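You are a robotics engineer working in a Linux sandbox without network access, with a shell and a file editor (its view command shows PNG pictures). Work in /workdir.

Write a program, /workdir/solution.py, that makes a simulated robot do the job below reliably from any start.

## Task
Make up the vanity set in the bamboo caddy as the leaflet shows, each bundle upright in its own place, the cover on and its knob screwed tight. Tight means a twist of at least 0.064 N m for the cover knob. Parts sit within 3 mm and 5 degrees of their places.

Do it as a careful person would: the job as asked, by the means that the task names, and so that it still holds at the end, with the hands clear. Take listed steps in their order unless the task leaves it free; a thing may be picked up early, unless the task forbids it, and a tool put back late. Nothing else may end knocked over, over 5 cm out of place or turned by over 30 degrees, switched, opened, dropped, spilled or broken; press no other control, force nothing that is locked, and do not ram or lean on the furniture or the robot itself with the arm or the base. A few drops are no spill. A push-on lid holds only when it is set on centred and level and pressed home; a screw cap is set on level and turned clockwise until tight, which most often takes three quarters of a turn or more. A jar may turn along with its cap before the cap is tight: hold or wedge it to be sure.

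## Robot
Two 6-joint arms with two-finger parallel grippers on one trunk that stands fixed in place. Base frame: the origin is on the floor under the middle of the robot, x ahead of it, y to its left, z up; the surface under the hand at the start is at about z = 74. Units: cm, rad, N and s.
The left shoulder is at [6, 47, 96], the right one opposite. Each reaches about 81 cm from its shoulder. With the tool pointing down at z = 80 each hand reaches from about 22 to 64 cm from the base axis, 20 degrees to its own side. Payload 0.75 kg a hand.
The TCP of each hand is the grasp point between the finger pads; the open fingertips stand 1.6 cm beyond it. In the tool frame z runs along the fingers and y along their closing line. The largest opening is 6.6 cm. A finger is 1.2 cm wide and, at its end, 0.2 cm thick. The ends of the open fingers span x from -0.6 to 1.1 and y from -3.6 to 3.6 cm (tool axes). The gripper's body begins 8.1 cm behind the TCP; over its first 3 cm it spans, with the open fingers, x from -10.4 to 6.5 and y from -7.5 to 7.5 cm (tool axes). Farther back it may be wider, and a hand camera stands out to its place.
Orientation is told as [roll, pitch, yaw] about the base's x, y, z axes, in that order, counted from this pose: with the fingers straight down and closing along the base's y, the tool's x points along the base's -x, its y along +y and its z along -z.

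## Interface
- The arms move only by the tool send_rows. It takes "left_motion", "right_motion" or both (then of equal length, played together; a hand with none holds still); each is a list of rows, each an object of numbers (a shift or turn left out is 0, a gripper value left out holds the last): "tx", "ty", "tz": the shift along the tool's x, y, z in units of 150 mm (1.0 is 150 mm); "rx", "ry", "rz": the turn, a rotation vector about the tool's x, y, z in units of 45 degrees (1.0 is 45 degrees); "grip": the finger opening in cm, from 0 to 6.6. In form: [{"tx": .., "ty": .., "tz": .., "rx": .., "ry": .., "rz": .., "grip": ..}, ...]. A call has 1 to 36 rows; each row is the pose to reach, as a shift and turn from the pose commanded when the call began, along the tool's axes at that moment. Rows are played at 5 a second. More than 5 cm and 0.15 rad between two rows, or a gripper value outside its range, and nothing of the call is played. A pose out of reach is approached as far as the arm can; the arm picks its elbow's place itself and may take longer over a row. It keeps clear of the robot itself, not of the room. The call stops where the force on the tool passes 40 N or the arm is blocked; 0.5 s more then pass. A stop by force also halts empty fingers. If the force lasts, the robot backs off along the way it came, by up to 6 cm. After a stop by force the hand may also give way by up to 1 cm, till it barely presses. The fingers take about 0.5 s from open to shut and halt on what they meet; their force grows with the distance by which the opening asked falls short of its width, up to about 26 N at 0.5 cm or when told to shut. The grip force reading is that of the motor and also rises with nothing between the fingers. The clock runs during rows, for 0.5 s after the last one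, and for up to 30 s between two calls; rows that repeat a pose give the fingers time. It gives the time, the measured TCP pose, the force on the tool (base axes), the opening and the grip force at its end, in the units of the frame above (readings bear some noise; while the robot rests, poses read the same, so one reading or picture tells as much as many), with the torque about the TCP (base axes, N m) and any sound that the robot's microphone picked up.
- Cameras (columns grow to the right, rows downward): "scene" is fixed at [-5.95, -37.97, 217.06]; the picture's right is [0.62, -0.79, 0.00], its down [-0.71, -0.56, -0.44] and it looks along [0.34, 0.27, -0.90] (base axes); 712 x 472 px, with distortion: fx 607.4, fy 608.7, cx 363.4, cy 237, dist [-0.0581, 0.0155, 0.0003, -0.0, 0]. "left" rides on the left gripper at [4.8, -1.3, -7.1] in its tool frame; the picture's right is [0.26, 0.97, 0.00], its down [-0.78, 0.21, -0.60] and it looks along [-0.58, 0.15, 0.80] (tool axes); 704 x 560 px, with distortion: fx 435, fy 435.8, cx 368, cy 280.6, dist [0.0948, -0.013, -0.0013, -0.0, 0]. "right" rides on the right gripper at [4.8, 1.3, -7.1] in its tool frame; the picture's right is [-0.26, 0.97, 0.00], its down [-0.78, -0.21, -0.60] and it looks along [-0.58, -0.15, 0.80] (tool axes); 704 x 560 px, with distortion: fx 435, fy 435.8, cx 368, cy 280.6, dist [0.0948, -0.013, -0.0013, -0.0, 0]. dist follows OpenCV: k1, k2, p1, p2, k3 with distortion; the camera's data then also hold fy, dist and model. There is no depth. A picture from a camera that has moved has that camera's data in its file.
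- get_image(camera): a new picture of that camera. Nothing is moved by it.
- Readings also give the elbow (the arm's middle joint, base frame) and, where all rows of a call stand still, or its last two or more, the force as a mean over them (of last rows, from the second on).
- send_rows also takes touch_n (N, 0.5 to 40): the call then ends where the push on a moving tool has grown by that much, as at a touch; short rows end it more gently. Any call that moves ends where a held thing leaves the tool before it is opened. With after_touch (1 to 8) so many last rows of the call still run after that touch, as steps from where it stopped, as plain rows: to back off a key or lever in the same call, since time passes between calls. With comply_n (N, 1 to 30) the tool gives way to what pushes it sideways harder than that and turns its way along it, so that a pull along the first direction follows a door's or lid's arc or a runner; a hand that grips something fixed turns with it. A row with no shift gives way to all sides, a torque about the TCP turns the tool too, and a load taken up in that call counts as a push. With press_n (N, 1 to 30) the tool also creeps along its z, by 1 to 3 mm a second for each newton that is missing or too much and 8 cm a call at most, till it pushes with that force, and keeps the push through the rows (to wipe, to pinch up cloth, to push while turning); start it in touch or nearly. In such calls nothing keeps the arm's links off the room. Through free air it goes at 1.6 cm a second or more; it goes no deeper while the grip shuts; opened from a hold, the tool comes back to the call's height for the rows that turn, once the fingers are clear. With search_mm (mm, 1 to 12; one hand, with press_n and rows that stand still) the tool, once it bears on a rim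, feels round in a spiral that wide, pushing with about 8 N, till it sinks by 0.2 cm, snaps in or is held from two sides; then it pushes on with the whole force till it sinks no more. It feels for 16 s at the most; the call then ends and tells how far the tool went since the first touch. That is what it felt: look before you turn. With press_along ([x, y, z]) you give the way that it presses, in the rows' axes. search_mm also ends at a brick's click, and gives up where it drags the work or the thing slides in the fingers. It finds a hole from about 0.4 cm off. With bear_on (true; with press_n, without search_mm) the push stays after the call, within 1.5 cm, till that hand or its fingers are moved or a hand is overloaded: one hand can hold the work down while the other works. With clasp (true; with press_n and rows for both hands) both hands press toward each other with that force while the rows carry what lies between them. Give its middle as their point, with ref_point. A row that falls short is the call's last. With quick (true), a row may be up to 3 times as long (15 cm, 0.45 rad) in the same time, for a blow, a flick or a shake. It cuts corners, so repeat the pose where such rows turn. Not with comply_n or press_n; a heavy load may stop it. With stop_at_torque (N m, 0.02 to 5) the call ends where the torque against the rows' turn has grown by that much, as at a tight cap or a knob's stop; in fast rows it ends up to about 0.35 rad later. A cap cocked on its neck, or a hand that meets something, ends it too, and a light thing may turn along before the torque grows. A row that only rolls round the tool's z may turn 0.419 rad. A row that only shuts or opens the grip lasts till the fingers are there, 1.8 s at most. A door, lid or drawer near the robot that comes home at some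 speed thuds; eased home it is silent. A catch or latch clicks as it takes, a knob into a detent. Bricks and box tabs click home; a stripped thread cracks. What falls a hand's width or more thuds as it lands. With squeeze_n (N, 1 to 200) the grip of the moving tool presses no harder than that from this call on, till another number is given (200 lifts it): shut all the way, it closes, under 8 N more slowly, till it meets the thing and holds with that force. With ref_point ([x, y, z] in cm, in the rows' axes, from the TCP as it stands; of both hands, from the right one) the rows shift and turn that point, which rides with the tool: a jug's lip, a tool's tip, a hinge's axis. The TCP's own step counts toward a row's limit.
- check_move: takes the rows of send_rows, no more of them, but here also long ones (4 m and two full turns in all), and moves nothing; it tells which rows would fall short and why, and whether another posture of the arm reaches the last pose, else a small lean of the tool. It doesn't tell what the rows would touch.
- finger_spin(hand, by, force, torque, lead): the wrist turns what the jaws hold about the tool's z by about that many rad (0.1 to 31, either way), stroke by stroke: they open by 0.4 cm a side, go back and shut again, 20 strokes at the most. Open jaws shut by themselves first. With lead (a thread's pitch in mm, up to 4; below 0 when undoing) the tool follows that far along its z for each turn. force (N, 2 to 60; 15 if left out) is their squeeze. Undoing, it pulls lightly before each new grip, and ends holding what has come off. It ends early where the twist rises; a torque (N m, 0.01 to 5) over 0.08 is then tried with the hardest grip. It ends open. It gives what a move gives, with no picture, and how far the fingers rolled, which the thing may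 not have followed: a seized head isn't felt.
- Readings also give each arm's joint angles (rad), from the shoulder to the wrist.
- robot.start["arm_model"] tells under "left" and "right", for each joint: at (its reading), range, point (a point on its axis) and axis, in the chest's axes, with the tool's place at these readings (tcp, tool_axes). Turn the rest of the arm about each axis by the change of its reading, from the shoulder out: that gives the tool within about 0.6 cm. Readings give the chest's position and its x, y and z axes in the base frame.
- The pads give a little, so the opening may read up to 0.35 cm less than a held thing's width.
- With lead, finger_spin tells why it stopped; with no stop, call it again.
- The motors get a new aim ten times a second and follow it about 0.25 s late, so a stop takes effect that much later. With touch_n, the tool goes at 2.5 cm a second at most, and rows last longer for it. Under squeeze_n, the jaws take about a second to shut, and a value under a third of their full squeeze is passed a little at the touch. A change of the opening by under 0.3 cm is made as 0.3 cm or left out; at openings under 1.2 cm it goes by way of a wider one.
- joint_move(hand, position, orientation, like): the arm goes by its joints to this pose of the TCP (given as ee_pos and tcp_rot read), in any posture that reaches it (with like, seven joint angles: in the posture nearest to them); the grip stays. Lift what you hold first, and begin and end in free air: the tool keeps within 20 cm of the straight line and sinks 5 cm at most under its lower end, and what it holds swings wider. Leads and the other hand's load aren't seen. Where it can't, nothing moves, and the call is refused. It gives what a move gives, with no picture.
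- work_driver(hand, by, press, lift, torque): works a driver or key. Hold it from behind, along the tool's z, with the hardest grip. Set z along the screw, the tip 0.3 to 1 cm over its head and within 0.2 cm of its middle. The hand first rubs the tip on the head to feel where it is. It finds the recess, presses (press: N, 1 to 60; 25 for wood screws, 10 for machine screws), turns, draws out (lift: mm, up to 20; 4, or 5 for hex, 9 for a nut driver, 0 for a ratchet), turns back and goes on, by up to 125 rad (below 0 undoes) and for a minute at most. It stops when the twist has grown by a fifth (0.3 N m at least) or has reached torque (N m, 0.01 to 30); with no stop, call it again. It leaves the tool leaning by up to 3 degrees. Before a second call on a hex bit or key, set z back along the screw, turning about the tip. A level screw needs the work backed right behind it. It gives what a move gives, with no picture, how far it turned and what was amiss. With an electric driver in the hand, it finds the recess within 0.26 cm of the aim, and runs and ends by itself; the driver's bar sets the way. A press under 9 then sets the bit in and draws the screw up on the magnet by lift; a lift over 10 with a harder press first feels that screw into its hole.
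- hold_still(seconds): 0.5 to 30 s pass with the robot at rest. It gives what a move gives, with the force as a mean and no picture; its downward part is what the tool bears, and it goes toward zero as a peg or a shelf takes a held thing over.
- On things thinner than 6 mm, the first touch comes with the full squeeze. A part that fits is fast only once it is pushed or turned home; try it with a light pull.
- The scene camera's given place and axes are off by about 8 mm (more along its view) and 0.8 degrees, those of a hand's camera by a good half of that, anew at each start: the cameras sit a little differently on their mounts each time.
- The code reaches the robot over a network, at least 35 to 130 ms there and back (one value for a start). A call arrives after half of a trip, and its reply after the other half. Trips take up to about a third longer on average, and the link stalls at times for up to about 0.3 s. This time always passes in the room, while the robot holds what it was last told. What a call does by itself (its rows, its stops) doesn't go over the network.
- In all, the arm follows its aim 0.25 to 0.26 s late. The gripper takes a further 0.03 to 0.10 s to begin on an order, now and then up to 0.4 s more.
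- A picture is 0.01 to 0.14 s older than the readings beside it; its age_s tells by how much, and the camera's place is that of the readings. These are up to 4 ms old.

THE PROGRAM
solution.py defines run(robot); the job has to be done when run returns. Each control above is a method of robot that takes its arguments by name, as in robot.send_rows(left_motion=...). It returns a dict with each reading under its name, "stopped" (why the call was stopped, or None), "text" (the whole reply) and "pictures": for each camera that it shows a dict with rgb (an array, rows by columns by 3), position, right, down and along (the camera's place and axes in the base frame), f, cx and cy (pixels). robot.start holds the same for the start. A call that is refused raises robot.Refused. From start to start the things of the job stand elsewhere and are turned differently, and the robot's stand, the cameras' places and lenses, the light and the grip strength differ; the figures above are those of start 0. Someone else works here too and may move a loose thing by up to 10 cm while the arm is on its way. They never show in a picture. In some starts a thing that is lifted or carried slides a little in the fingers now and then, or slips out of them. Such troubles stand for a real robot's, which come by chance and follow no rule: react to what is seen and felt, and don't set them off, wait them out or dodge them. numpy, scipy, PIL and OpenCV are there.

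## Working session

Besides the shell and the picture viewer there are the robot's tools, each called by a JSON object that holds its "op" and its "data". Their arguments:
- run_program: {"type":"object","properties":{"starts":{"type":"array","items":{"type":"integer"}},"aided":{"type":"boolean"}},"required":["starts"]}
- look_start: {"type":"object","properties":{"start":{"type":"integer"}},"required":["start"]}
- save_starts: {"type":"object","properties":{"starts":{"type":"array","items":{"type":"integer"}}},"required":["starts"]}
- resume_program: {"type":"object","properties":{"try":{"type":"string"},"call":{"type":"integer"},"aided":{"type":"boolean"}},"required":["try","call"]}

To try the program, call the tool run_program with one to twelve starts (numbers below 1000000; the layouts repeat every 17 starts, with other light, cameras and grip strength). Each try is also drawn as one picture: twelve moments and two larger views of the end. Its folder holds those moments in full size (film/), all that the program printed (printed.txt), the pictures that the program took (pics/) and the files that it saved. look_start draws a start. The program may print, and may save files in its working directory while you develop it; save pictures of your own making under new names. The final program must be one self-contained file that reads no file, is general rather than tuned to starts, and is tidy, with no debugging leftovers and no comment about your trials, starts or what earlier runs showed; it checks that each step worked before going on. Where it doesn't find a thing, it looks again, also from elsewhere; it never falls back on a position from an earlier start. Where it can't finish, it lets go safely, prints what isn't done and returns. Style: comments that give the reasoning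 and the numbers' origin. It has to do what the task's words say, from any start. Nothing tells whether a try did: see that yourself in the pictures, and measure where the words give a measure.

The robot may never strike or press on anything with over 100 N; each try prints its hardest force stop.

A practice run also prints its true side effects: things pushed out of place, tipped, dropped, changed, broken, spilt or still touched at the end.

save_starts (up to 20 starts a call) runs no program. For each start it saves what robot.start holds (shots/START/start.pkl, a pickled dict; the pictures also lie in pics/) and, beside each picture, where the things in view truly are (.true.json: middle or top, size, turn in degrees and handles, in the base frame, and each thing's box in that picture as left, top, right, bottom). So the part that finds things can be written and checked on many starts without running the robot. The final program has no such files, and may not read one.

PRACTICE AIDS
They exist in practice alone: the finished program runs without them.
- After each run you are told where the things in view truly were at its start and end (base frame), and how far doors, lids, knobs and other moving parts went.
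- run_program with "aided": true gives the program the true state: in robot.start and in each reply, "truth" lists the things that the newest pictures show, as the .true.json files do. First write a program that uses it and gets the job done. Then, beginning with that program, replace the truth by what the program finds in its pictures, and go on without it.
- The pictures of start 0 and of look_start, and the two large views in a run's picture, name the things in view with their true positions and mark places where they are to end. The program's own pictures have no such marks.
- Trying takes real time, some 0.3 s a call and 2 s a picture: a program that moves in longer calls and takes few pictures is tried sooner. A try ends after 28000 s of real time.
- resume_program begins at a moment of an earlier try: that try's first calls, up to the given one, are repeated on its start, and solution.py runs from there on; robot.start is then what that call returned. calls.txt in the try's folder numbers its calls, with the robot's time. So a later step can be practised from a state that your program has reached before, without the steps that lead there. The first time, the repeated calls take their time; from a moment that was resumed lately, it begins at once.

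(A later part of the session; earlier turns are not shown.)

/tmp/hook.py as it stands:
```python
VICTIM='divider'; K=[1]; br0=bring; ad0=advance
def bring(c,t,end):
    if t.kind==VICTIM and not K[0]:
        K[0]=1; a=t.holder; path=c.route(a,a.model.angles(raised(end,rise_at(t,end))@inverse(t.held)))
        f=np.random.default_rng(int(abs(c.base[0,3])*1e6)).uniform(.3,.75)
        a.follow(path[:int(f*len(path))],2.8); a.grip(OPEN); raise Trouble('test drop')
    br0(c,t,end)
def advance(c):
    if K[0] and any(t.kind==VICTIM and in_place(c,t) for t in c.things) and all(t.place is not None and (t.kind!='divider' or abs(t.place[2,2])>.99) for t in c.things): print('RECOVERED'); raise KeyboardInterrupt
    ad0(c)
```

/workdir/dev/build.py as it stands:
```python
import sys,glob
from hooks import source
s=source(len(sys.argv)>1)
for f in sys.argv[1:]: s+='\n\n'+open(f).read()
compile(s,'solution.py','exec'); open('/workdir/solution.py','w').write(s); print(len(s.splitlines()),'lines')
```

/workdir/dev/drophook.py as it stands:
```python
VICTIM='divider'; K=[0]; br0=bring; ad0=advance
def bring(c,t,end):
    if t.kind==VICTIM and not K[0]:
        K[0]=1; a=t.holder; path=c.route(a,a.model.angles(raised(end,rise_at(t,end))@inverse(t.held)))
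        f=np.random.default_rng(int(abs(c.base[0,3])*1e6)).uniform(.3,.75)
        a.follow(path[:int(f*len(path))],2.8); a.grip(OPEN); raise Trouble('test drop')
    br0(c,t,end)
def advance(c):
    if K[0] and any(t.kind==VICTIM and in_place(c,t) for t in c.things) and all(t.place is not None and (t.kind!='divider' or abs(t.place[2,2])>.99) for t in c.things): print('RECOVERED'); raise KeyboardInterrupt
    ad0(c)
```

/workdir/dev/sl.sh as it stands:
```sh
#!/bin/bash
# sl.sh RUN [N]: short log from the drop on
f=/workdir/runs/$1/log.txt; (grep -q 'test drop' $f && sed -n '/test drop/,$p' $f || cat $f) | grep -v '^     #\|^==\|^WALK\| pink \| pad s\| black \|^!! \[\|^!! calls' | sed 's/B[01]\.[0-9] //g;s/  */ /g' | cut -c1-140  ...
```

{"op": "run_program", "data": {"starts": [170113,170114,170115,170116,170117,170118,170119,170120,170121,170122,170123,170124]}}

```text
start 170113: the program ran to its end; ended at 995 s after 499 calls; force stops 0; side effects: none; picture: runs/068_start170113/film.png
truly, at the start (base frame, cm): divider middle [48.9, -12.0, 78.5], turned -87.0 degrees; divider middle [49.2, -18.0, 78.5], turned -87.0 degrees; pink swab bundle middle [42.2, 24.8, 78.6], turned -74.0 degrees; blue banded pad stack middle [59.9, -13.3, 78.3], turned -122.0 degrees; black swab bundle middle [30.8, -0.1, 78.6], turned 131.0 degrees; clear cover middle [55.4, 17.0, 78.3], turned -68.0 degrees; cover knob middle [45.7, -26.8, 75.3], turned 143.0 degrees; bamboo caddy middle [43.1, 2.7, 76.9], turned -87.0 degrees; vanity set kitting board middle [44.1, 2.7, 75.2], turned -87.0 degrees
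truly, at the end (base frame, cm): divider middle [43.0, 5.2, 78.8], turned -87.0 degrees; divider middle [43.2, 0.2, 78.8], turned -88.0 degrees; pink swab bundle middle [42.9, 7.8, 79.2], turned 30.0 degrees; blue banded pad stack middle [43.1, 2.6, 78.9], turned -61.0 degrees; black swab bundle middle [43.4, -2.3, 79.2], turned -154.0 degrees; clear cover middle [43.1, 2.7, 81.5], turned -88.0 degrees; cover knob middle [43.1, 2.7, 85.2], turned 94.0 degrees
the left divider catches
The vanity set is made up.

start 170114: the program ran to its end; ended at 1159 s after 595 calls; force stops 0; side effects: none; picture: runs/068_start170114/film.png
truly, at the start (base frame, cm): divider middle [59.2, -20.5, 78.5], turned -87.0 degrees; divider middle [59.5, -26.5, 78.5], turned -87.0 degrees; pink swab bundle middle [32.5, 4.1, 75.8], turned 90.0 degrees; blue banded pad stack middle [71.9, 14.2, 77.4], turned 82.0 degrees; black swab bundle middle [45.8, -7.6, 78.6], turned -136.0 degrees; clear cover middle [65.5, -5.9, 78.3], turned -114.0 degrees; cover knob middle [40.9, 10.9, 76.2], turned 64.0 degrees; bamboo caddy middle [53.5, -5.8, 76.9], turned -87.0 degrees; vanity set kitting board middle [54.5, -5.7, 75.2], turned -87.0 degrees
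truly, at the end (base frame, cm): divider middle [53.4, -3.3, 78.8], turned -88.0 degrees; divider middle [53.6, -8.2, 78.8], turned -88.0 degrees; pink swab bundle middle [53.4, -0.6, 79.2], turned -146.0 degrees; blue banded pad stack middle [53.5, -5.8, 78.9], turned 35.0 degrees; black swab bundle middle [53.7, -10.7, 79.2], turned -57.0 degrees; clear cover middle [53.4, -5.8, 81.5], turned -88.0 degrees; cover knob middle [53.4, -5.8, 85.2], turned 65.0 degrees
stopped in row 16 (right hand): the held thing left the tool; the commanded pose is now the measured one
The vanity set is made up.

start 170115: the program ran to its end; ended at 1009 s after 520 calls; force stops 0; side effects: none; picture: runs/068_start170115/film.png
truly, at the start (base frame, cm): divider middle [46.1, -7.8, 78.5], turned -93.0 degrees; divider middle [45.8, -13.8, 78.5], turned -93.0 degrees; pink swab bundle middle [43.5, 25.8, 78.6], turned 172.0 degrees; blue banded pad stack middle [53.6, 19.8, 78.3], turned 100.0 degrees; black swab bundle middle [29.7, 21.5, 78.6], turned -13.0 degrees; clear cover middle [56.8, -9.7, 78.3], turned 62.0 degrees; cover knob middle [34.1, 10.9, 76.2], turned 179.0 degrees; bamboo caddy middle [41.8, 7.4, 76.9], turned -93.0 degrees; vanity set kitting board middle [42.8, 7.3, 75.2], turned -93.0 degrees
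truly, at the end (base frame, cm): divider middle [41.9, 9.8, 78.8], turned -93.0 degrees; divider middle [41.6, 4.8, 78.8], turned -93.0 degrees; pink swab bundle middle [42.0, 12.3, 79.2], turned 103.0 degrees; blue banded pad stack middle [41.7, 7.5, 78.9], turned -86.0 degrees; black swab bundle middle [41.6, 2.3, 79.2], turned -157.0 degrees; clear cover middle [41.8, 7.3, 81.5], turned 87.0 degrees; cover knob middle [41.8, 7.3, 85.2], turned 58.0 degrees
The vanity set is made up.

start 170116: the program ran to its end; ended at 1062 s after 510 calls; force stops 0; side effects: none; picture: runs/068_start170116/film.png
truly, at the start (base frame, cm): divider middle [44.7, -6.6, 78.5], turned -87.0 degrees; divider middle [45.0, -12.6, 78.5], turned -87.0 degrees; pink swab bundle middle [39.6, 29.0, 78.6], turned -53.0 degrees; blue banded pad stack middle [61.0, 9.2, 75.8], turned -83.0 degrees; black swab bundle middle [29.6, 24.4, 78.6], turned 107.0 degrees; clear cover middle [49.4, 8.7, 78.3], turned -87.0 degrees; cover knob middle [38.3, -8.1, 76.2], turned -106.0 degrees; bamboo caddy middle [38.9, 8.2, 76.9], turned -87.0 degrees; vanity set kitting board middle [39.9, 8.2, 75.2], turned -87.0 degrees; vanity set leaflet middle [75.4, 7.3, 87.3], turned -89.0 degrees
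truly, at the end (base frame, cm): divider middle [38.8, 10.6, 78.8], turned -87.0 degrees; divider middle [39.1, 5.7, 78.8], turned -88.0 degrees; pink swab bundle middle [38.7, 13.2, 79.2], turned -122.0 degrees; blue banded pad stack middle [38.8, 8.2, 78.9], turned -150.0 degrees; black swab bundle middle [39.1, 3.1, 79.2], turned 152.0 degrees; clear cover middle [38.9, 8.2, 81.5], turned 92.0 degrees; cover knob middle [38.9, 8.2, 85.2], turned -133.0 degrees; bamboo caddy middle [38.9, 8.1, 76.9], turned -87.0 degrees
the right divider catches
The vanity set is made up.

start 170117: the program ran to its end; ended at 1003 s after 503 calls; force stops 0; side effects: none; picture: runs/068_start170117/film.png
truly, at the start (base frame, cm): divider middle [44.9, -10.2, 78.5], turned -95.0 degrees; divider middle [44.4, -16.1, 78.5], turned -95.0 degrees; pink swab bundle middle [39.2, 27.9, 78.6], turned 125.0 degrees; blue banded pad stack middle [57.5, 18.0, 78.3], turned 56.0 degrees; black swab bundle middle [28.0, -2.2, 78.6], turned 149.0 degrees; clear cover middle [51.8, 4.2, 78.3], turned -95.0 degrees; cover knob middle [38.6, -11.1, 76.2], turned 171.0 degrees; bamboo caddy middle [41.4, 5.2, 76.9], turned -95.0 degrees; vanity set kitting board middle [42.4, 5.1, 75.2], turned -95.0 degrees; vanity set leaflet middle [76.3, -6.2, 87.3], turned -112.0 degrees
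truly, at the end (base frame, cm): divider middle [41.6, 7.8, 78.8], turned -96.0 degrees; divider middle [41.1, 2.8, 78.8], turned -96.0 degrees; pink swab bundle middle [41.8, 10.3, 79.2], turned 73.0 degrees; blue banded pad stack middle [41.3, 5.4, 78.9], turned -12.0 degrees; black swab bundle middle [40.9, 0.2, 79.2], turned 42.0 degrees; clear cover middle [41.4, 5.2, 81.5], turned -96.0 degrees; cover knob middle [41.4, 5.2, 85.2], turned 99.0 degrees
the right divider catches
The vanity set is made up.

start 170118: the program ran to its end; ended at 1503 s after 758 calls; force stops 0; side effects: none; picture: runs/068_start170118/film.png
truly, at the start (base frame, cm): divider middle [47.7, -15.9, 78.5], turned -88.0 degrees; divider middle [47.9, -21.9, 78.5], turned -88.0 degrees; pink swab bundle middle [45.4, 13.4, 78.6], turned 73.0 degrees; blue banded pad stack middle [55.4, 13.3, 78.3], turned -99.0 degrees; black swab bundle middle [31.8, 15.0, 78.6], turned -109.0 degrees; clear cover middle [58.0, -5.9, 78.3], turned -82.0 degrees; cover knob middle [23.8, -17.0, 75.3], turned 61.0 degrees; bamboo caddy middle [42.2, -1.1, 76.9], turned -88.0 degrees; vanity set kitting board middle [43.2, -1.0, 75.2], turned -88.0 degrees
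truly, at the end (base frame, cm): divider middle [42.1, 1.4, 78.8], turned -88.0 degrees; divider middle [42.3, -3.6, 78.8], turned -88.0 degrees; pink swab bundle middle [42.0, 4.0, 79.2], turned 70.0 degrees; blue banded pad stack middle [42.2, -1.2, 78.9], turned 97.0 degrees; black swab bundle middle [42.3, -6.1, 79.2], turned -87.0 degrees; clear cover middle [42.2, -1.1, 81.5], turned -89.0 degrees; cover knob middle [42.2, -1.1, 85.2], turned 62.0 degrees
the pad stack is not where it was
stopped in row 10 (right hand): the held thing left the tool; the commanded pose is now the measured one
no clear way for the right arm
The vanity set is made up.

start 170119: the program ran to its end; ended at 1036 s after 499 calls; force stops 0; side effects: none; picture: runs/068_start170119/film.png
truly, at the start (base frame, cm): divider middle [47.9, -21.4, 78.5], turned -95.0 degrees; divider middle [47.4, -27.4, 78.5], turned -95.0 degrees; pink swab bundle middle [46.9, 18.6, 78.6], turned 121.0 degrees; blue banded pad stack middle [62.0, -24.7, 76.3], turned 83.0 degrees; black swab bundle middle [35.3, -15.1, 78.6], turned -142.0 degrees; clear cover middle [58.0, -9.7, 78.3], turned 70.0 degrees; cover knob middle [41.5, 9.9, 76.2], turned -27.0 degrees; bamboo caddy middle [44.3, -6.1, 76.9], turned -95.0 degrees; vanity set kitting board middle [45.3, -6.1, 75.2], turned -95.0 degrees; vanity set leaflet middle [78.8, -6.4, 87.3], turned -101.0 degrees
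truly, at the end (base frame, cm): divider middle [44.4, -3.6, 78.8], turned -95.0 degrees; divider middle [44.0, -8.5, 78.8], turned 85.0 degrees; pink swab bundle middle [44.7, -1.1, 79.2], turned -176.0 degrees; blue banded pad stack middle [44.3, -6.0, 78.9], turned 164.0 degrees; black swab bundle middle [43.8, -11.0, 79.2], turned -148.0 degrees; clear cover middle [44.3, -6.0, 81.5], turned 84.0 degrees; cover knob middle [44.3, -6.0, 85.2], turned 52.0 degrees
The vanity set is made up.

start 170120: the program ran to its end; ended at 1082 s after 545 calls; force stops 0; side effects: none; picture: runs/068_start170120/film.png
truly, at the start (base frame, cm): divider middle [54.2, -13.2, 78.5], turned -96.0 degrees; divider middle [53.5, -19.1, 78.5], turned -96.0 degrees; pink swab bundle middle [44.3, 18.2, 78.6], turned 120.0 degrees; blue banded pad stack middle [74.1, 18.7, 75.8], turned 85.0 degrees; black swab bundle middle [37.9, 10.5, 78.6], turned -63.0 degrees; clear cover middle [65.0, -7.1, 78.3], turned 89.0 degrees; cover knob middle [39.9, -15.6, 76.2], turned 145.0 degrees; bamboo caddy middle [50.9, 2.3, 76.9], turned -96.0 degrees; vanity set kitting board middle [51.9, 2.2, 75.2], turned -96.0 degrees
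truly, at the end (base frame, cm): divider middle [51.1, 4.8, 78.8], turned -97.0 degrees; divider middle [50.5, -0.2, 78.8], turned -97.0 degrees; pink swab bundle middle [51.4, 7.3, 79.2], turned 35.0 degrees; blue banded pad stack middle [50.9, 2.2, 78.9], turned 162.0 degrees; black swab bundle middle [50.3, -2.7, 79.2], turned -41.0 degrees; clear cover middle [50.9, 2.3, 81.5], turned 83.0 degrees; cover knob middle [50.9, 2.3, 85.2], turned -146.0 degrees
the left divider catches
The vanity set is made up.

start 170121: the program ran to its end; ended at 1246 s after 641 calls; force stops 0; side effects: none; picture: runs/068_start170121/film.png
truly, at the start (base frame, cm): divider middle [58.0, -19.6, 78.5], turned -84.0 degrees; divider middle [58.6, -25.6, 78.5], turned -84.0 degrees; pink swab bundle middle [38.8, 0.9, 78.6], turned -151.0 degrees; blue banded pad stack middle [58.5, 13.4, 78.3], turned 99.0 degrees; black swab bundle middle [41.1, 12.7, 78.6], turned -176.0 degrees; clear cover middle [62.1, -0.2, 78.3], turned 76.0 degrees; cover knob middle [41.3, -13.0, 76.2], turned -64.0 degrees; bamboo caddy middle [51.5, -5.2, 76.9], turned -84.0 degrees; vanity set kitting board middle [52.5, -5.1, 75.2], turned -84.0 degrees
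truly, at the end (base frame, cm): divider middle [51.2, -2.6, 78.8], turned -84.0 degrees; divider middle [51.7, -7.7, 78.8], turned -84.0 degrees; pink swab bundle middle [51.0, -0.1, 79.2], turned -129.0 degrees; blue banded pad stack middle [51.3, -5.0, 78.9], turned 107.0 degrees; black swab bundle middle [51.9, -10.1, 79.2], turned -164.0 degrees; clear cover middle [51.4, -5.1, 81.5], turned -85.0 degrees; cover knob middle [51.4, -5.1, 85.2], turned 24.0 degrees
the left divider catches
the left arm does not reach
The vanity set is made up.

start 170122: the program ran to its end; ended at 1373 s after 746 calls; force stops 0; side effects: none; picture: runs/068_start170122/film.png
truly, at the start (base frame, cm): divider middle [49.2, -13.7, 78.5], turned -87.0 degrees; divider middle [49.6, -19.7, 78.5], turned -87.0 degrees; pink swab bundle middle [30.6, 12.2, 78.6], turned 175.0 degrees; blue banded pad stack middle [57.4, 17.7, 78.3], turned 51.0 degrees; black swab bundle middle [46.4, 17.7, 78.6], turned -122.0 degrees; clear cover middle [53.9, 1.6, 78.3], turned -87.0 degrees; cover knob middle [31.9, -15.0, 76.2], turned 95.0 degrees; bamboo caddy middle [43.4, 1.0, 76.9], turned -87.0 degrees; vanity set kitting board middle [44.4, 1.0, 75.2], turned -87.0 degrees
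truly, at the end (base frame, cm): divider middle [43.3, 3.5, 78.8], turned -87.0 degrees; divider middle [43.6, -1.5, 78.8], turned -87.0 degrees; pink swab bundle middle [43.3, 6.0, 79.2], turned 84.0 degrees; blue banded pad stack middle [43.4, 1.0, 78.9], turned -25.0 degrees; black swab bundle middle [43.7, -3.9, 79.2], turned -32.0 degrees; clear cover middle [43.4, 1.1, 81.5], turned -88.0 degrees; cover knob middle [43.4, 1.1, 85.2], turned -177.0 degrees
The vanity set is made up.

start 170123: the program ran to its end; ended at 1497 s after 743 calls; force stops 0; side effects: none; picture: runs/068_start170123/film.png
truly, at the start (base frame, cm): divider middle [49.6, -22.0, 78.5], turned -94.0 degrees; divider middle [49.1, -27.9, 78.5], turned -94.0 degrees; pink swab bundle middle [43.6, 16.3, 78.6], turned 67.0 degrees; blue banded pad stack middle [57.1, 8.2, 78.3], turned 138.0 degrees; black swab bundle middle [32.2, -13.0, 78.6], turned -31.0 degrees; clear cover middle [60.6, -7.3, 78.3], turned -75.0 degrees; cover knob middle [34.3, -2.3, 76.2], turned -131.0 degrees; bamboo caddy middle [45.7, -6.6, 76.9], turned -94.0 degrees; vanity set kitting board middle [46.7, -6.7, 75.2], turned -94.0 degrees
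truly, at the end (base frame, cm): divider middle [45.8, -4.2, 78.8], turned 86.0 degrees; divider middle [45.4, -9.2, 78.8], turned 86.0 degrees; pink swab bundle middle [46.0, -1.7, 79.2], turned -22.0 degrees; blue banded pad stack middle [45.6, -6.8, 78.9], turned -174.0 degrees; black swab bundle middle [45.2, -11.7, 79.2], turned -22.0 degrees; clear cover middle [45.6, -6.7, 81.5], turned -95.0 degrees; cover knob middle [45.6, -6.7, 85.2], turned 172.0 degrees
the pad stack is not where it was
the cover slides in the fingers
The vanity set is made up.

start 170124: the program ran to its end; ended at 1041 s after 523 calls; force stops 0; side effects: none; picture: runs/068_start170124/film.png
truly, at the start (base frame, cm): divider middle [51.0, -10.0, 78.5], turned -91.0 degrees; divider middle [50.9, -16.0, 78.5], turned -91.0 degrees; pink swab bundle middle [36.2, 0.3, 78.6], turned -135.0 degrees; blue banded pad stack middle [59.7, 25.1, 78.3], turned 17.0 degrees; black swab bundle middle [36.0, 29.6, 78.6], turned 80.0 degrees; clear cover middle [61.0, 8.4, 78.3], turned 123.0 degrees; cover knob middle [31.2, 23.2, 75.3], turned -15.0 degrees; bamboo caddy middle [46.2, 5.1, 76.9], turned -91.0 degrees; vanity set kitting board middle [47.2, 5.1, 75.2], turned -91.0 degrees
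truly, at the end (base frame, cm): divider middle [46.3, 7.6, 78.8], turned -91.0 degrees; divider middle [46.2, 2.6, 78.8], turned -91.0 degrees; pink swab bundle middle [46.4, 10.1, 79.2], turned -102.0 degrees; blue banded pad stack middle [46.2, 5.2, 78.9], turned -55.0 degrees; black swab bundle middle [46.1, 0.2, 79.2], turned 100.0 degrees; clear cover middle [46.2, 5.1, 81.5], turned 88.0 degrees; cover knob middle [46.2, 5.1, 85.2], turned 71.0 degrees
the right divider catches
The vanity set is made up.
```

```bash
cd /workdir; cp solution.py dev/bak/solution_068.py; ls runs/068_start170118; cat dev/fin.py | head -40; cat > /tmp/chk068.py <<'E'
import numpy as np
D={
113:((43.1,2.7,-87),[(43.0,5.2),(43.2,0.2),(42.9,7.8),(43.1,2.6),(43.4,-2.3),(43.1,2.7),(43.1,2.7)]),
114:((53.5,-5.8,-87),[(53.4,-3.3),(53.6,-8.2),(53.4,-0.6),(53.5,-5.8),(53.7,-10.7),(53.4,-5.8),(53.4,-5.8)]),
115:((41.8,7.4,-93),[(41.9,9.8),(41.6,4.8),(42.0,12.3),(41.7,7.5),(41.6,2.3),(41.8,7.3),(41.8,7.3)]),
116:((38.9,8.2,-87),[(38.8,10.6),(39.1,5.7),(38.7,13.2),(38.8,8.2),(39.1,3.1),(38.9,8.2),(38.9,8.2)]),
117:((41.4,5.2,-95),[(41.6,7.8),(41.1,2.8),(41.8,10.3),(41.3,5.4),(40.9,0.2),(41.4,5.2),(41.4,5.2)]),
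118:((42.2,-1.1,-88),[(42.1,1.4),(42.3,-3.6),(42.0,4.0),(42.2,-1.2),(42.3,-6.1),(42.2,-1.1),(42.2,-1.1)]),
119:((44.3,-6.1,-95),[(44.4,-3.6),(44.0,-8.5),(44.7,-1.1),(44.3,-6.0),(43.8,-11.0),(44.3,-6.0),(44.3,-6.0)]),
120:((50.9,2.3,-96),[(51.1,4.8),(50.5,-0.2),(51.4,7.3),(50.9,2.2),(50.3,-2.7),(50.9,2.3),(50.9,2.3)]),
121:((51.5,-5.2,-84),[(51.2,-2.6),(51.7,-7.7),(51.0,-0.1),(51.3,-5.0),(51.9,-10.1),(51.4,-5.1),(51.4,-5.1)]),
122:((43.4,1.0,-87),[(43.3,3.5),(43.6,-1.5),(43.3,6.0),(43.4,1.0),(43.7,-3.9),(43.4,1.1),(43.4,1.1)]),
123:((45.7,-6.6,-94),[(45.8,-4.2),(45.4,-9.2),(46.0,-1.7),(45.6,-6.8),(45.2,-11.7),(45.6,-6.7),(45.6,-6.7)]),
124:((46.2,5.1,-91),[(46.3,7.6),(46.2,2.6),(46.4,10.1),(46.2,5.2),(46.1,0.2),(46.2,5.1),(46.2,5.1)])}
G=[-2.5,2.5,-5,0,5,0,0]
for k,((x,y,t),ps) in D.items():
    a=np.radians(t-0.5); ax=np.array([np.cos(a),np.sin(a)])
    c=np.array(ps[5])
    print(k,[round(10*np.linalg.norm(np.array(p)-(x,y)-g*ax),1) for p,g in zip(ps,G)], '| vs cover', [round(10*np.linalg.norm(np.array(p)-c-g*ax),1) for p,g in zip(ps,G)][:5])
E
python3 /tmp/chk068.py | sed 's/np.float64//g;s/[()]//g'
```

```text
calls.txt
film
film.png
pics
printed.txt
solution.py
import re,sys,glob,numpy as np
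np.set_printoptions(precision=2,suppress=True,linewidth=200)
E=[];T=[];F=[]
for d in sorted(sum([glob.glob(f'/workdir/runs/{p}*') for p in sys.argv[1:]],[])):
    L=open(d+'/log.txt').read(); m=re.findall(r"'\w+ (-?\d+),(-?\d+)/",open(d+'/printed.txt').read())
    if len(m)<3 or 'made up' not in L: continue
    def est(part): return [10*(np.array(re.findall(nm+r'.* d[\d.]+/\d+ \[(.*?)\]',part)[-1].split(),float)[:2]-(x,0)) for nm,x in (('pink',-5),('pad s',0),('black',5))]
    P=[p.split('== advance')[0] for p in L.split('== inspect')[1:]]
    E.append(est(P[-1])); F.append(est(P[-3])); T.append(np.array(m,float))
E,T,F=map(np.array,(E,T,F)); print(len(E))
for n,v in (('true',T),('est last',E),('est open',F),('last-true',E-T),('open-true',F-T),('last-open',E-F)): print(n,v.mean(0).ravel(),v.std(0).ravel())
113 [0.1, 0.1, 1.1, 1.0, 0.8, 0.0, 0.0] | vs cover [0.1, 0.1, 1.1, 1.0, 0.8]
114 [0.1, 1.0, 2.4, 0.0, 1.0, 1.0, 1.0] | vs cover [1.1, 1.3, 3.0, 1.0, 1.3]
115 [1.1, 1.1, 1.4, 1.4, 1.5, 1.0, 1.0] | vs cover [0.5, 0.5, 1.1, 2.2, 1.1]
116 [1.0, 0.9, 0.2, 1.0, 1.1, 0.0, 0.0] | vs cover [1.0, 0.9, 0.2, 1.0, 1.1]
117 [1.2, 1.1, 1.5, 2.2, 0.3, 0.0, 0.0] | vs cover [1.2, 1.1, 1.5, 2.2, 0.3]
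118 [0.3, 0.3, 1.2, 1.0, 0.3, 0.0, 0.0] | vs cover [0.3, 0.3, 1.2, 1.0, 0.3]
119 [1.4, 1.1, 0.8, 1.0, 0.8, 1.0, 1.0] | vs cover [1.7, 0.6, 1.1, 0.0, 0.3]
120 [0.8, 1.2, 0.7, 1.0, 0.5, 0.0, 0.0] | vs cover [0.8, 1.2, 0.7, 1.0, 0.5]
121 [1.3, 0.4, 1.2, 2.8, 1.1, 1.4, 1.4] | vs cover [0.4, 1.3, 0.8, 1.4, 0.3]
122 [0.1, 0.9, 1.2, 0.0, 1.3, 1.0, 1.0] | vs cover [1.0, 1.4, 1.5, 1.0, 0.8]
123 [1.3, 1.5, 1.3, 2.2, 1.6, 1.4, 1.4] | vs cover [0.1, 0.1, 0.2, 1.0, 0.2]
124 [0.3, 0.7, 0.7, 1.0, 1.0, 0.0, 0.0] | vs cover [0.3, 0.7, 0.7, 1.0, 1.0]
```

View /workdir/runs/068_start170118/film.png

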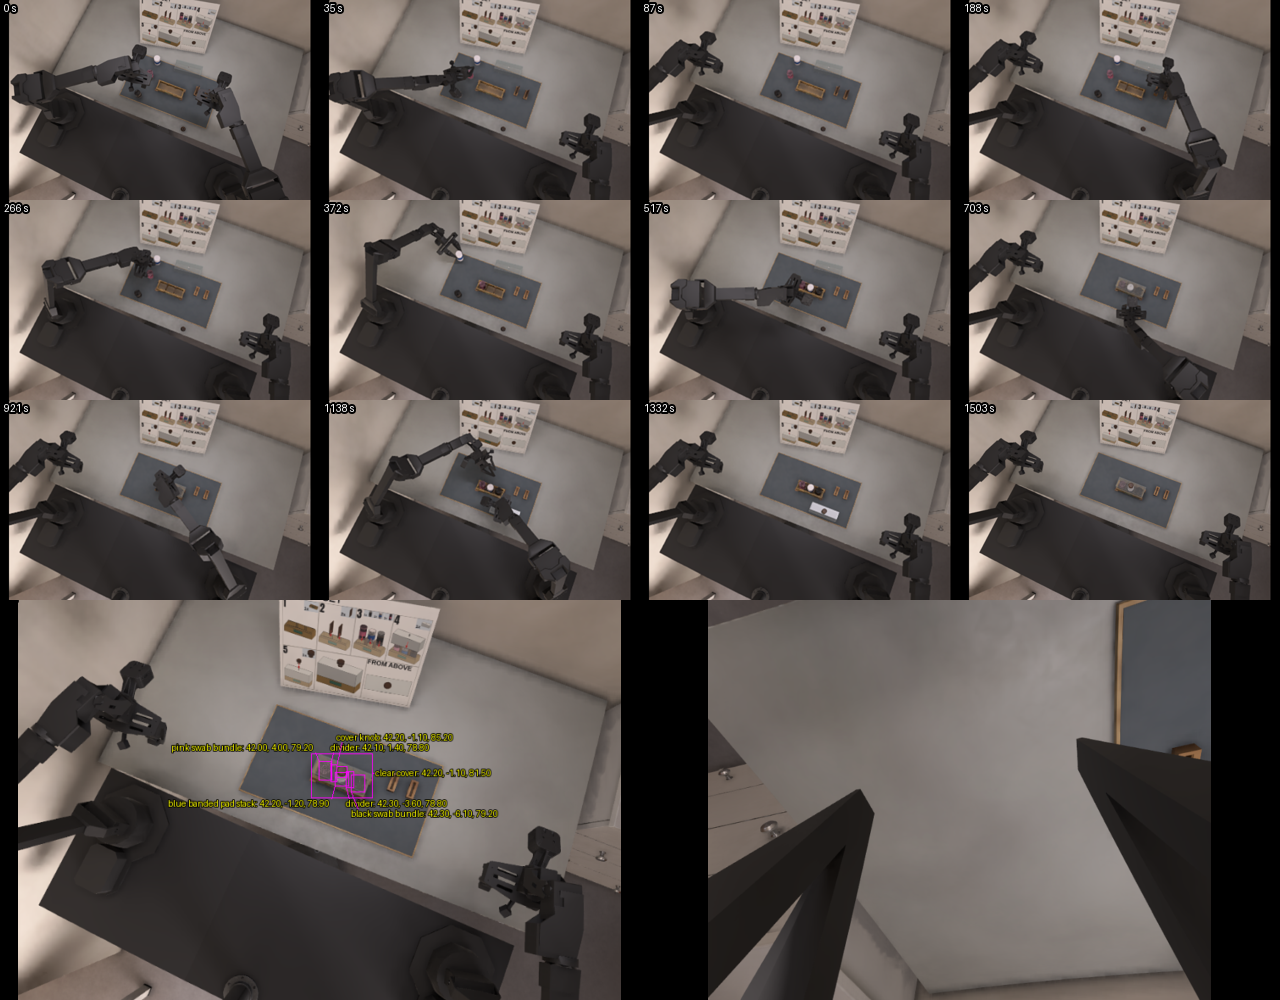

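```bash
cd /workdir; sed -n '1,3p' runs/068_start170118/calls.txt | cut -c1-250; grep -n "left the tool" runs/068_start1701{14,18}/calls.txt | cut -c1-300; ls runs/068_start170118/pics | wc -l; ls runs/068_start170118/pics | tail -3; ls runs/068_start170118/film; cat dev/mont.py | head -30
```

```text
1 3.6 s send_rows
2 6.6 s send_rows
3 6.6 s get_image
450
808_left.png
811_right.json
811_right.png
00_0s.png
01_35s.png
02_87s.png
03_188s.png
04_266s.png
05_372s.png
06_517s.png
07_703s.png
08_921s.png
09_1138s.png
10_1332s.png
11_1503s.png
import sys
from PIL import Image, ImageDraw
def mont(files,out,cols=2,scale=1.0,crop=None):
    ims=[Image.open(f).convert('RGB') for f in files]
    if crop: ims=[i.crop(crop) for i in ims]
    w=int(max(i.width for i in ims)*scale); h=int(max(i.height for i in ims)*scale)
    W=Image.new('RGB',(w*cols,h*((len(ims)+cols-1)//cols)))
    for k,(i,f) in enumerate(zip(ims,files)):
        i=i.resize((int(i.width*scale),int(i.height*scale)),Image.LANCZOS); ImageDraw.Draw(i).text((3,3),f.split('/')[-1],fill=(255,0,0))
        W.paste(i,((k%cols)*w,(k//cols)*h))
    W.save(out)
if __name__=='__main__':
    mont(sys.argv[4:],sys.argv[1],int(sys.argv[2]),float(sys.argv[3]))
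```

View /workdir/runs/068_start170114/film.png

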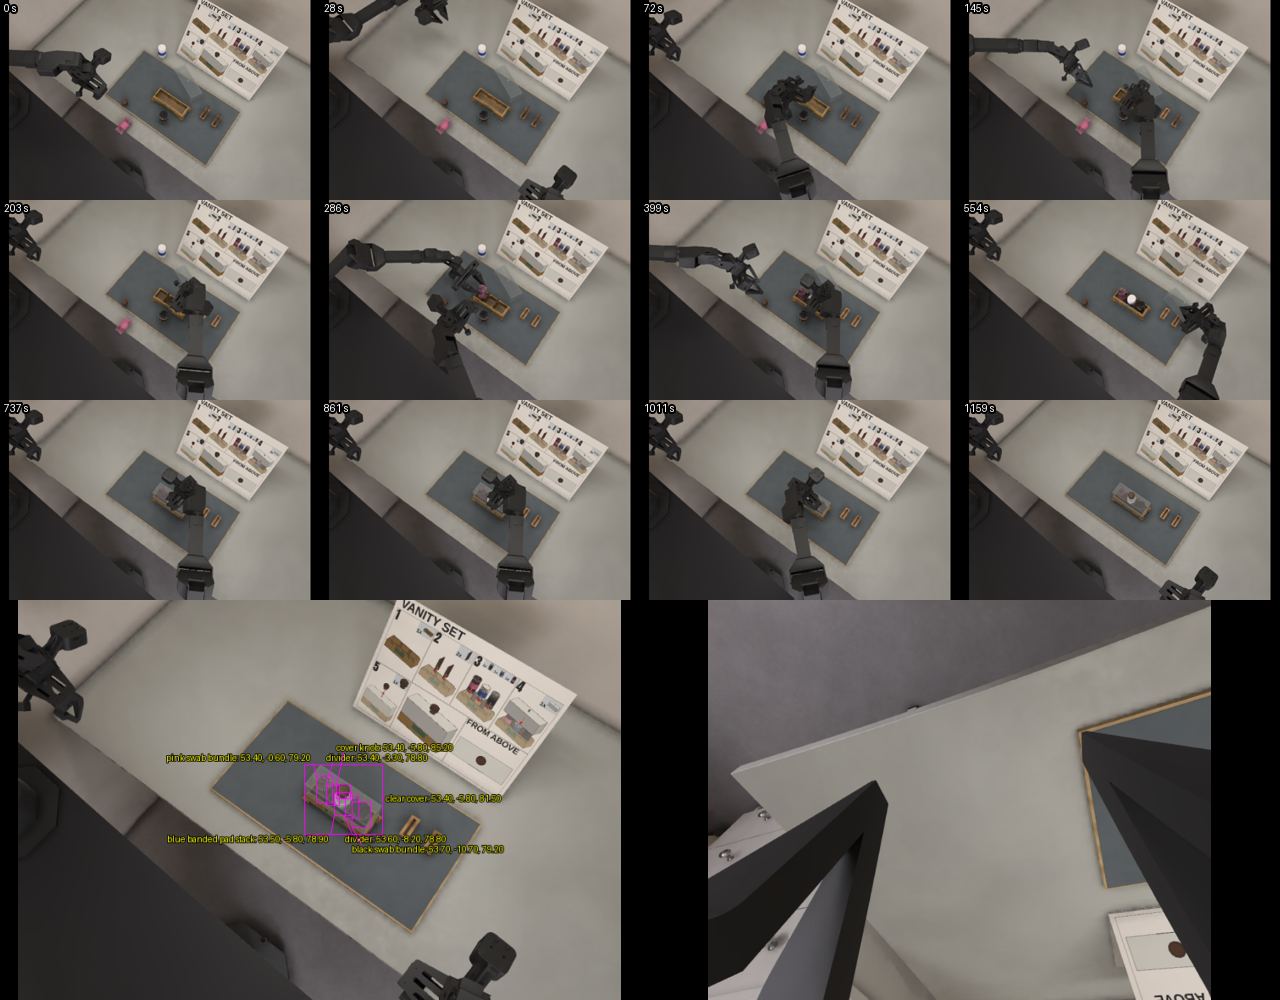

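```bash
cd /workdir; for s in 14 18 22 23; do echo $s $(ls runs/068_start1701$s/pics/*scene.png | xargs -n1 basename | sed 's/_scene.png//' | tr '\n' ' '); done
```

```text
14 000 004 005 347
18 000 004 005 187 380
22 000 004 005
23 000 004 005 209
```

```bash
cd /workdir; a=runs/068_start170114/pics; b=runs/068_start170118/pics; ls $a | grep png | awk -F_ '$1>325 && $1<356' | tr '\n' ' '; echo; ls $b | grep png | awk -F_ '$1>360 && $1<390' | tr '\n' ' '; python3 dev/mont.py /tmp/m.png 2 0.9 $a/347_scene.png $b/380_scene.png
```

```text
327_right.png 331_left.png 334_right.png 336_right.png 347_scene.png 349_right.png 351_right.png 353_right.png 355_right.png 
364_right.png 365_left.png 369_right.png 371_right.png 380_scene.png 382_right.png 384_right.png 386_right.png 388_right.png 
```

View /tmp/m.png

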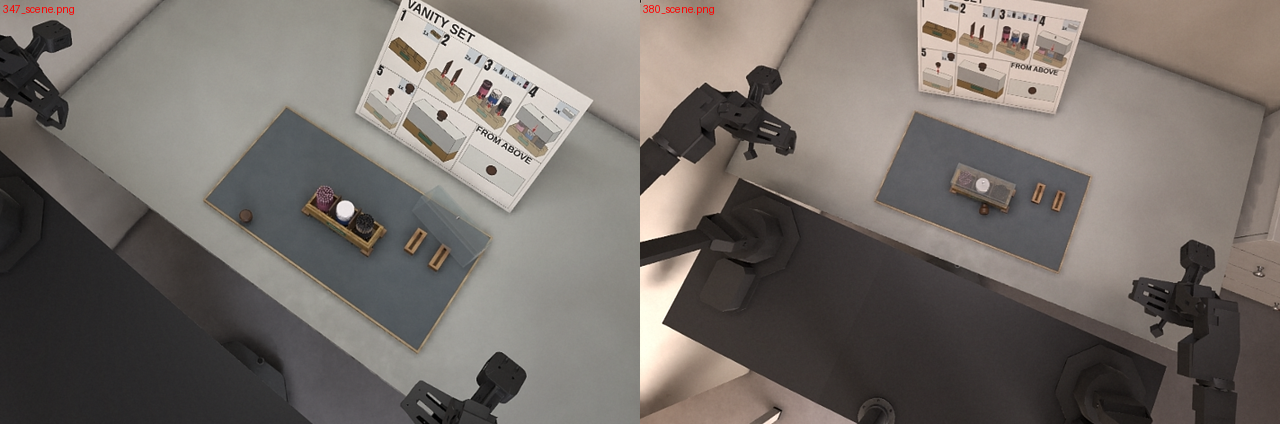

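```bash
cd /workdir
ls -d runs/066* runs/067*; for s in 07 08 09 11 12; do echo "--- $s"; dev/sl.sh 066_start1701$s 7; done; head -1 dev/trace.py; cat dev/aid.py | head -30
```

```text
runs/066_start170107
runs/066_start170108
runs/066_start170109
runs/066_start170110
runs/066_start170111
runs/066_start170112
runs/067_start170110
--- 07
!! test drop
 -> 0.52 [ 8.84 16.32 -0.09] tilt(-56.4,-9.7) yaw 10.7
 -> left divider NONE
!! no arm can take the left divider as it lies
 -> 0.54 [ 8.52 16.31 -0.73] tilt(-57.1,-4.9) yaw 4.9
 -> left divider NONE
 -> None
--- 08
!! test drop
 -> 0.49 LOST
!! the right divider is not found
 -> 0.49 LOST
!! the right divider is not found
 -> 0.29 [15.45 4.6 2.75] tilt(15.9,-5.0) yaw -2.8
 -> left divider right 1.4 w4.3 14u 30u goal
--- 09
!! test drop
 -> 0.51 LOST
!! the right divider is not found
 -> 0.51 LOST
 -> 0.27 [-3.84 -0.11 0.77] tilt(57.3,-0.7) yaw -0.7
 -> left divider NONE
!! no arm can take the left divider as it lies
--- 11
!! test drop
 -> 0.48 [12.59 5.46 1.12] tilt(54.5,-1.7) yaw -0.7
 -> left divider NONE
!! no arm can take the left divider as it lies
 -> 0.49 [12.62 5.52 0.88] tilt(55.2,-0.5) yaw 0.6
 -> left divider NONE
 -> None
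--- 12
!! test drop
 -> 0.45 LOST
 -> 0.59 [-3.99 9.8 0.17] tilt(-27.4,50.3) yaw -61.5
 -> left divider right 10.1 w4.3 30d 60u stop [15. 5. 3.6] tilt(0.0,0.0) yaw 0.0
v003 #90 left ok0 T109/1.00 d0.05/0 [-3.96 9.85 0.18] tilt(27.2,-50.4) yaw -61.6 | true [-3.98 9.89 0.2 ] tilt 90 yaw 80
v004 #92 left ok0 T111/1.00 d0.04/0 [-3.99 9.87 0.17] tilt(27.2,-50.4) yaw -61.6 | true [-3.98 9.89 0.2 ] tilt 90 yaw 80
v005 #104 left ok0 T103/0.93 T114/0.96 d0.41/1 [15.02 4.95 6.17] tilt(-0.6,0.8) yaw -0.6 | true [15.03 4.93 6.2 ] tilt 1 yaw 0
CAD=(45.7,-6.6,-94); RESUME=None; MAXREC=12; SCREW=True; R=[0]
import pickle, time
np.set_printoptions(linewidth=200,suppress=True,precision=2)
NAMES={'pink bundle':'pink','pad stack':'blue','black bundle':'black','cover':'clear','knob':'knob'}
def overlay(view,fits,name,s=1):
    pic=view.picture; im=(255*(pic.rgb/255.)**.8).astype(np.uint8)
    for f in fits:
        if f is None or not f.count: continue
        for p,g in zip((f.found.pixels+.5)*pic.focal/f.picture.focal-.5,f.good):
            x,y=np.round(p).astype(int); im[y:y+2,x:x+2]=(0,255,0) if g else (255,0,0)
    cv2.imwrite(name+'.jpg',im[...,::-1])
def keep(c,view,tag):
    c.shots.append(dict(tag=tag,side=view.arm and view.arm.side,rgb=view.picture.rgb.astype(np.uint8),lens=(view.picture.focal,view.picture.centre,view.picture.dist),camera=view.camera,spread=view.spread,
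       tools=[h[1] for h in view.hands],gaps=[a.gap for a in c.arms],leaflet=c.leaflet,held={t.name:t.holder and t.held for t in c.things},qs=[a.q for a in c.arms],mount=view.arm and view.arm.model.mount,things={t.name:t.now() for t in c.things}))
class Spy:
    """Wraps the robot: counts calls, keeps the last truth."""
    def __init__(s,robot,n=0): s.r=robot; s.T={}; s.n=n; s.start=robot.start; s.Refused=robot.Refused; s.truth=robot.start.get('truth'); s.last=robot.start
    def __getattr__(s,k):
        f=getattr(s.r,k)
        def g(**kw):
            t0=time.time(); o=f(**kw); s.T[k]=s.T.get(k,0)+time.time()-t0; s.n+=1; s.last=o if 'time' in o else s.last
            if k=="get_image": s.truth=o.get("truth")
            else:
                for w in ('sound','heard','thud','click','crack'):
                    if w in o.get('text',''): log('   SOUND',[l for l in o['text'].splitlines() if w in l]); break
            return o
        return g
def save(c,name):
    d=dict(n=c.robot.n,capped=bool(c.knob.bearer),tight=c.tight,base=c.base,tbase=getattr(c,'tbase',c.base),leaflet=c.leaflet,scene=c.scene_camera,arms=[dict(model=dict(a.model.__dict__),fr=dict(a.friction.__dict__),command=a.command) for a in c.arms],
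        things=[dict(place=t.place,last=t.last,grasp=t.grasp and tuple(t.grasp),held=t.held,holder=t.holder and c.arms.index(t.holder)) for t in c.things])
    pickle.dump(d,open(name+'.ck','wb'))
```

```bash
cd /workdir; for d in runs/*; do f=$d/log.txt; [ -f $f ] || continue; grep -q 'test drop' $f && continue; if grep -q 'left the tool\|slipped out' $f; then echo "$d: $(grep -n '^== take\|^== bring\|left the tool\|slipped out\|^== put' $f | grep -B1 'left the tool\|slipped out' | cut -c1-60 | tr '\n' '|' | cut -c1-200)"; fi; done; ls -d runs/* | wc -l; for d in runs/*; do [ -f $d/log.txt ] || grep -l 'left the tool\|slipped out' $d/printed.txt; done
```

```text
runs/024_start4: 49:== put left divider #45 t116|80:     #78 r n10 q2 1.25 lag[0 0 0 0 0 0] F[-0. -0.  2.] M0|81:!! the right arm was stopped: stopped in row 10 (right ha|
runs/030_start46: 318:== put cover #279 t536|320:     #280 r n20 q2 1.61 lag[0 0 0 0 0 0] F[ 0. -0.  0.] |321:!! stopped in row 13 (right hand): the held thing left t|
runs/032_start46: 271:== put pad stack #255 t485|273:     #256 l n29 q2 1.25 lag[0 0 0 0 0 0] F[-1.  1.  1.] |274:!! stopped in row 29 (left hand): the held thing left th|
runs/032_start53: 409:== put knob #374 t636|590:     #553 r n17 q2 1.21 lag[0 0 0 0 0 0] F[2. 1. 1.] M-0|591:!! stopped in row 12 (right hand): the held thing left t|
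runs/043_start76: 305:== put cover #267 t512|307:     #268 r n34 q2 1.11 lag[0 0 0 0 0 0] F[-2. -2.  5.] |308:!! stopped in row 33 (right hand): the held thing left t|
runs/044_start101: 403:== put cover #365 t636|405:     #366 r n12 q2 0.85 lag[0 0 0 0 0 0] F[2. 2. 1.] M-0|406:!! stopped in row 8 (right hand): the held thing left th|
runs/044_start82: 184:== put cover #163 t349|186:     #164 l n52 q2 1.06 lag[0 0 0 0 0 0] F[ 3. -2.  0.] |187:!! stopped in row 13 (left hand): the held thing left th|
runs/050_start170013: 330:== put cover #303 t533|332:     #304 r n16 q2 1.08 lag[0 0 0 0 0 0] F[-2. -1.  0.] |333:!! stopped in row 7 (right hand): the held thing left th|
runs/050_start170017: 444:== put knob #408 t698|446:     #409 l n34 q2 1.18 lag[0 0 0 0 0 0] F[-1.  1. -2.] |447:!! stopped in row 8 (left hand): the held thing left the|
runs/051_start170029: 107:== put right divider #95 t201|109:     #96 r n15 q2 0.96 lag[0 0 0 0 0 0] F[1. 0. 0.] M-0.|110:!! stopped in row 5 (right hand): the held thing left th|
runs/058_start170068: 435:== put knob #398 t720|439:     #399 l n34 q2 1.19 lag[0 0 0 0 0 0] F[ 0.  0. -2.] |440:!! stopped in row 9 (left hand): the held thing left the|
runs/059_start170074: 331:== put cover #298 t568|338:     #303 l n6 q2 1.61 lag[0 0 0 0 0 0] F[-0. -1. -1.] M|339:!! stopped in row 6 (left hand): the held thing left the|
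runs/065_start170100: 292:== put cover #279 t1626|293:     #281 r n56 q2 1.24 lag[0 0 0 0 0 0] F[-0.  0. -0.] |294:!! stopped in row 26 (right hand): the held thing left t|
232
runs/013_start3/printed.txt
runs/045_start170003/printed.txt
runs/045_start170004/printed.txt
runs/045_start170008/printed.txt
runs/062_start170099/printed.txt
runs/062_start170100/printed.txt
runs/068_start170114/printed.txt
runs/068_start170118/printed.txt
```

```bash
cd /workdir; sed "1s/SCREW=True/SCREW=False/;1s/MAXREC=12/MAXREC=6/" dev/trace.py > /tmp/trace.py; sed "1s/VICTIM='divider'/VICTIM='cover'/;s/uniform(.3,.75)/uniform(.2,.9)/" dev/drophook.py > /tmp/hook.py; python3 dev/build.py dev/aid.py /tmp/hook.py /tmp/trace.py; grep -n "print(" /tmp/trace.py | cut -c1-200
```

```text
2778 lines
74:    except KeyboardInterrupt: print("ABORT")
75:    print(WALK.get('last'))
76:    print(f'calls {spy.n} robot {spy.last["time"]:.0f}s real {time.time()-t0:.0f}s cpu {time.process_time():.0f}',{k:round(v) for k,v in spy.T.items()})
```

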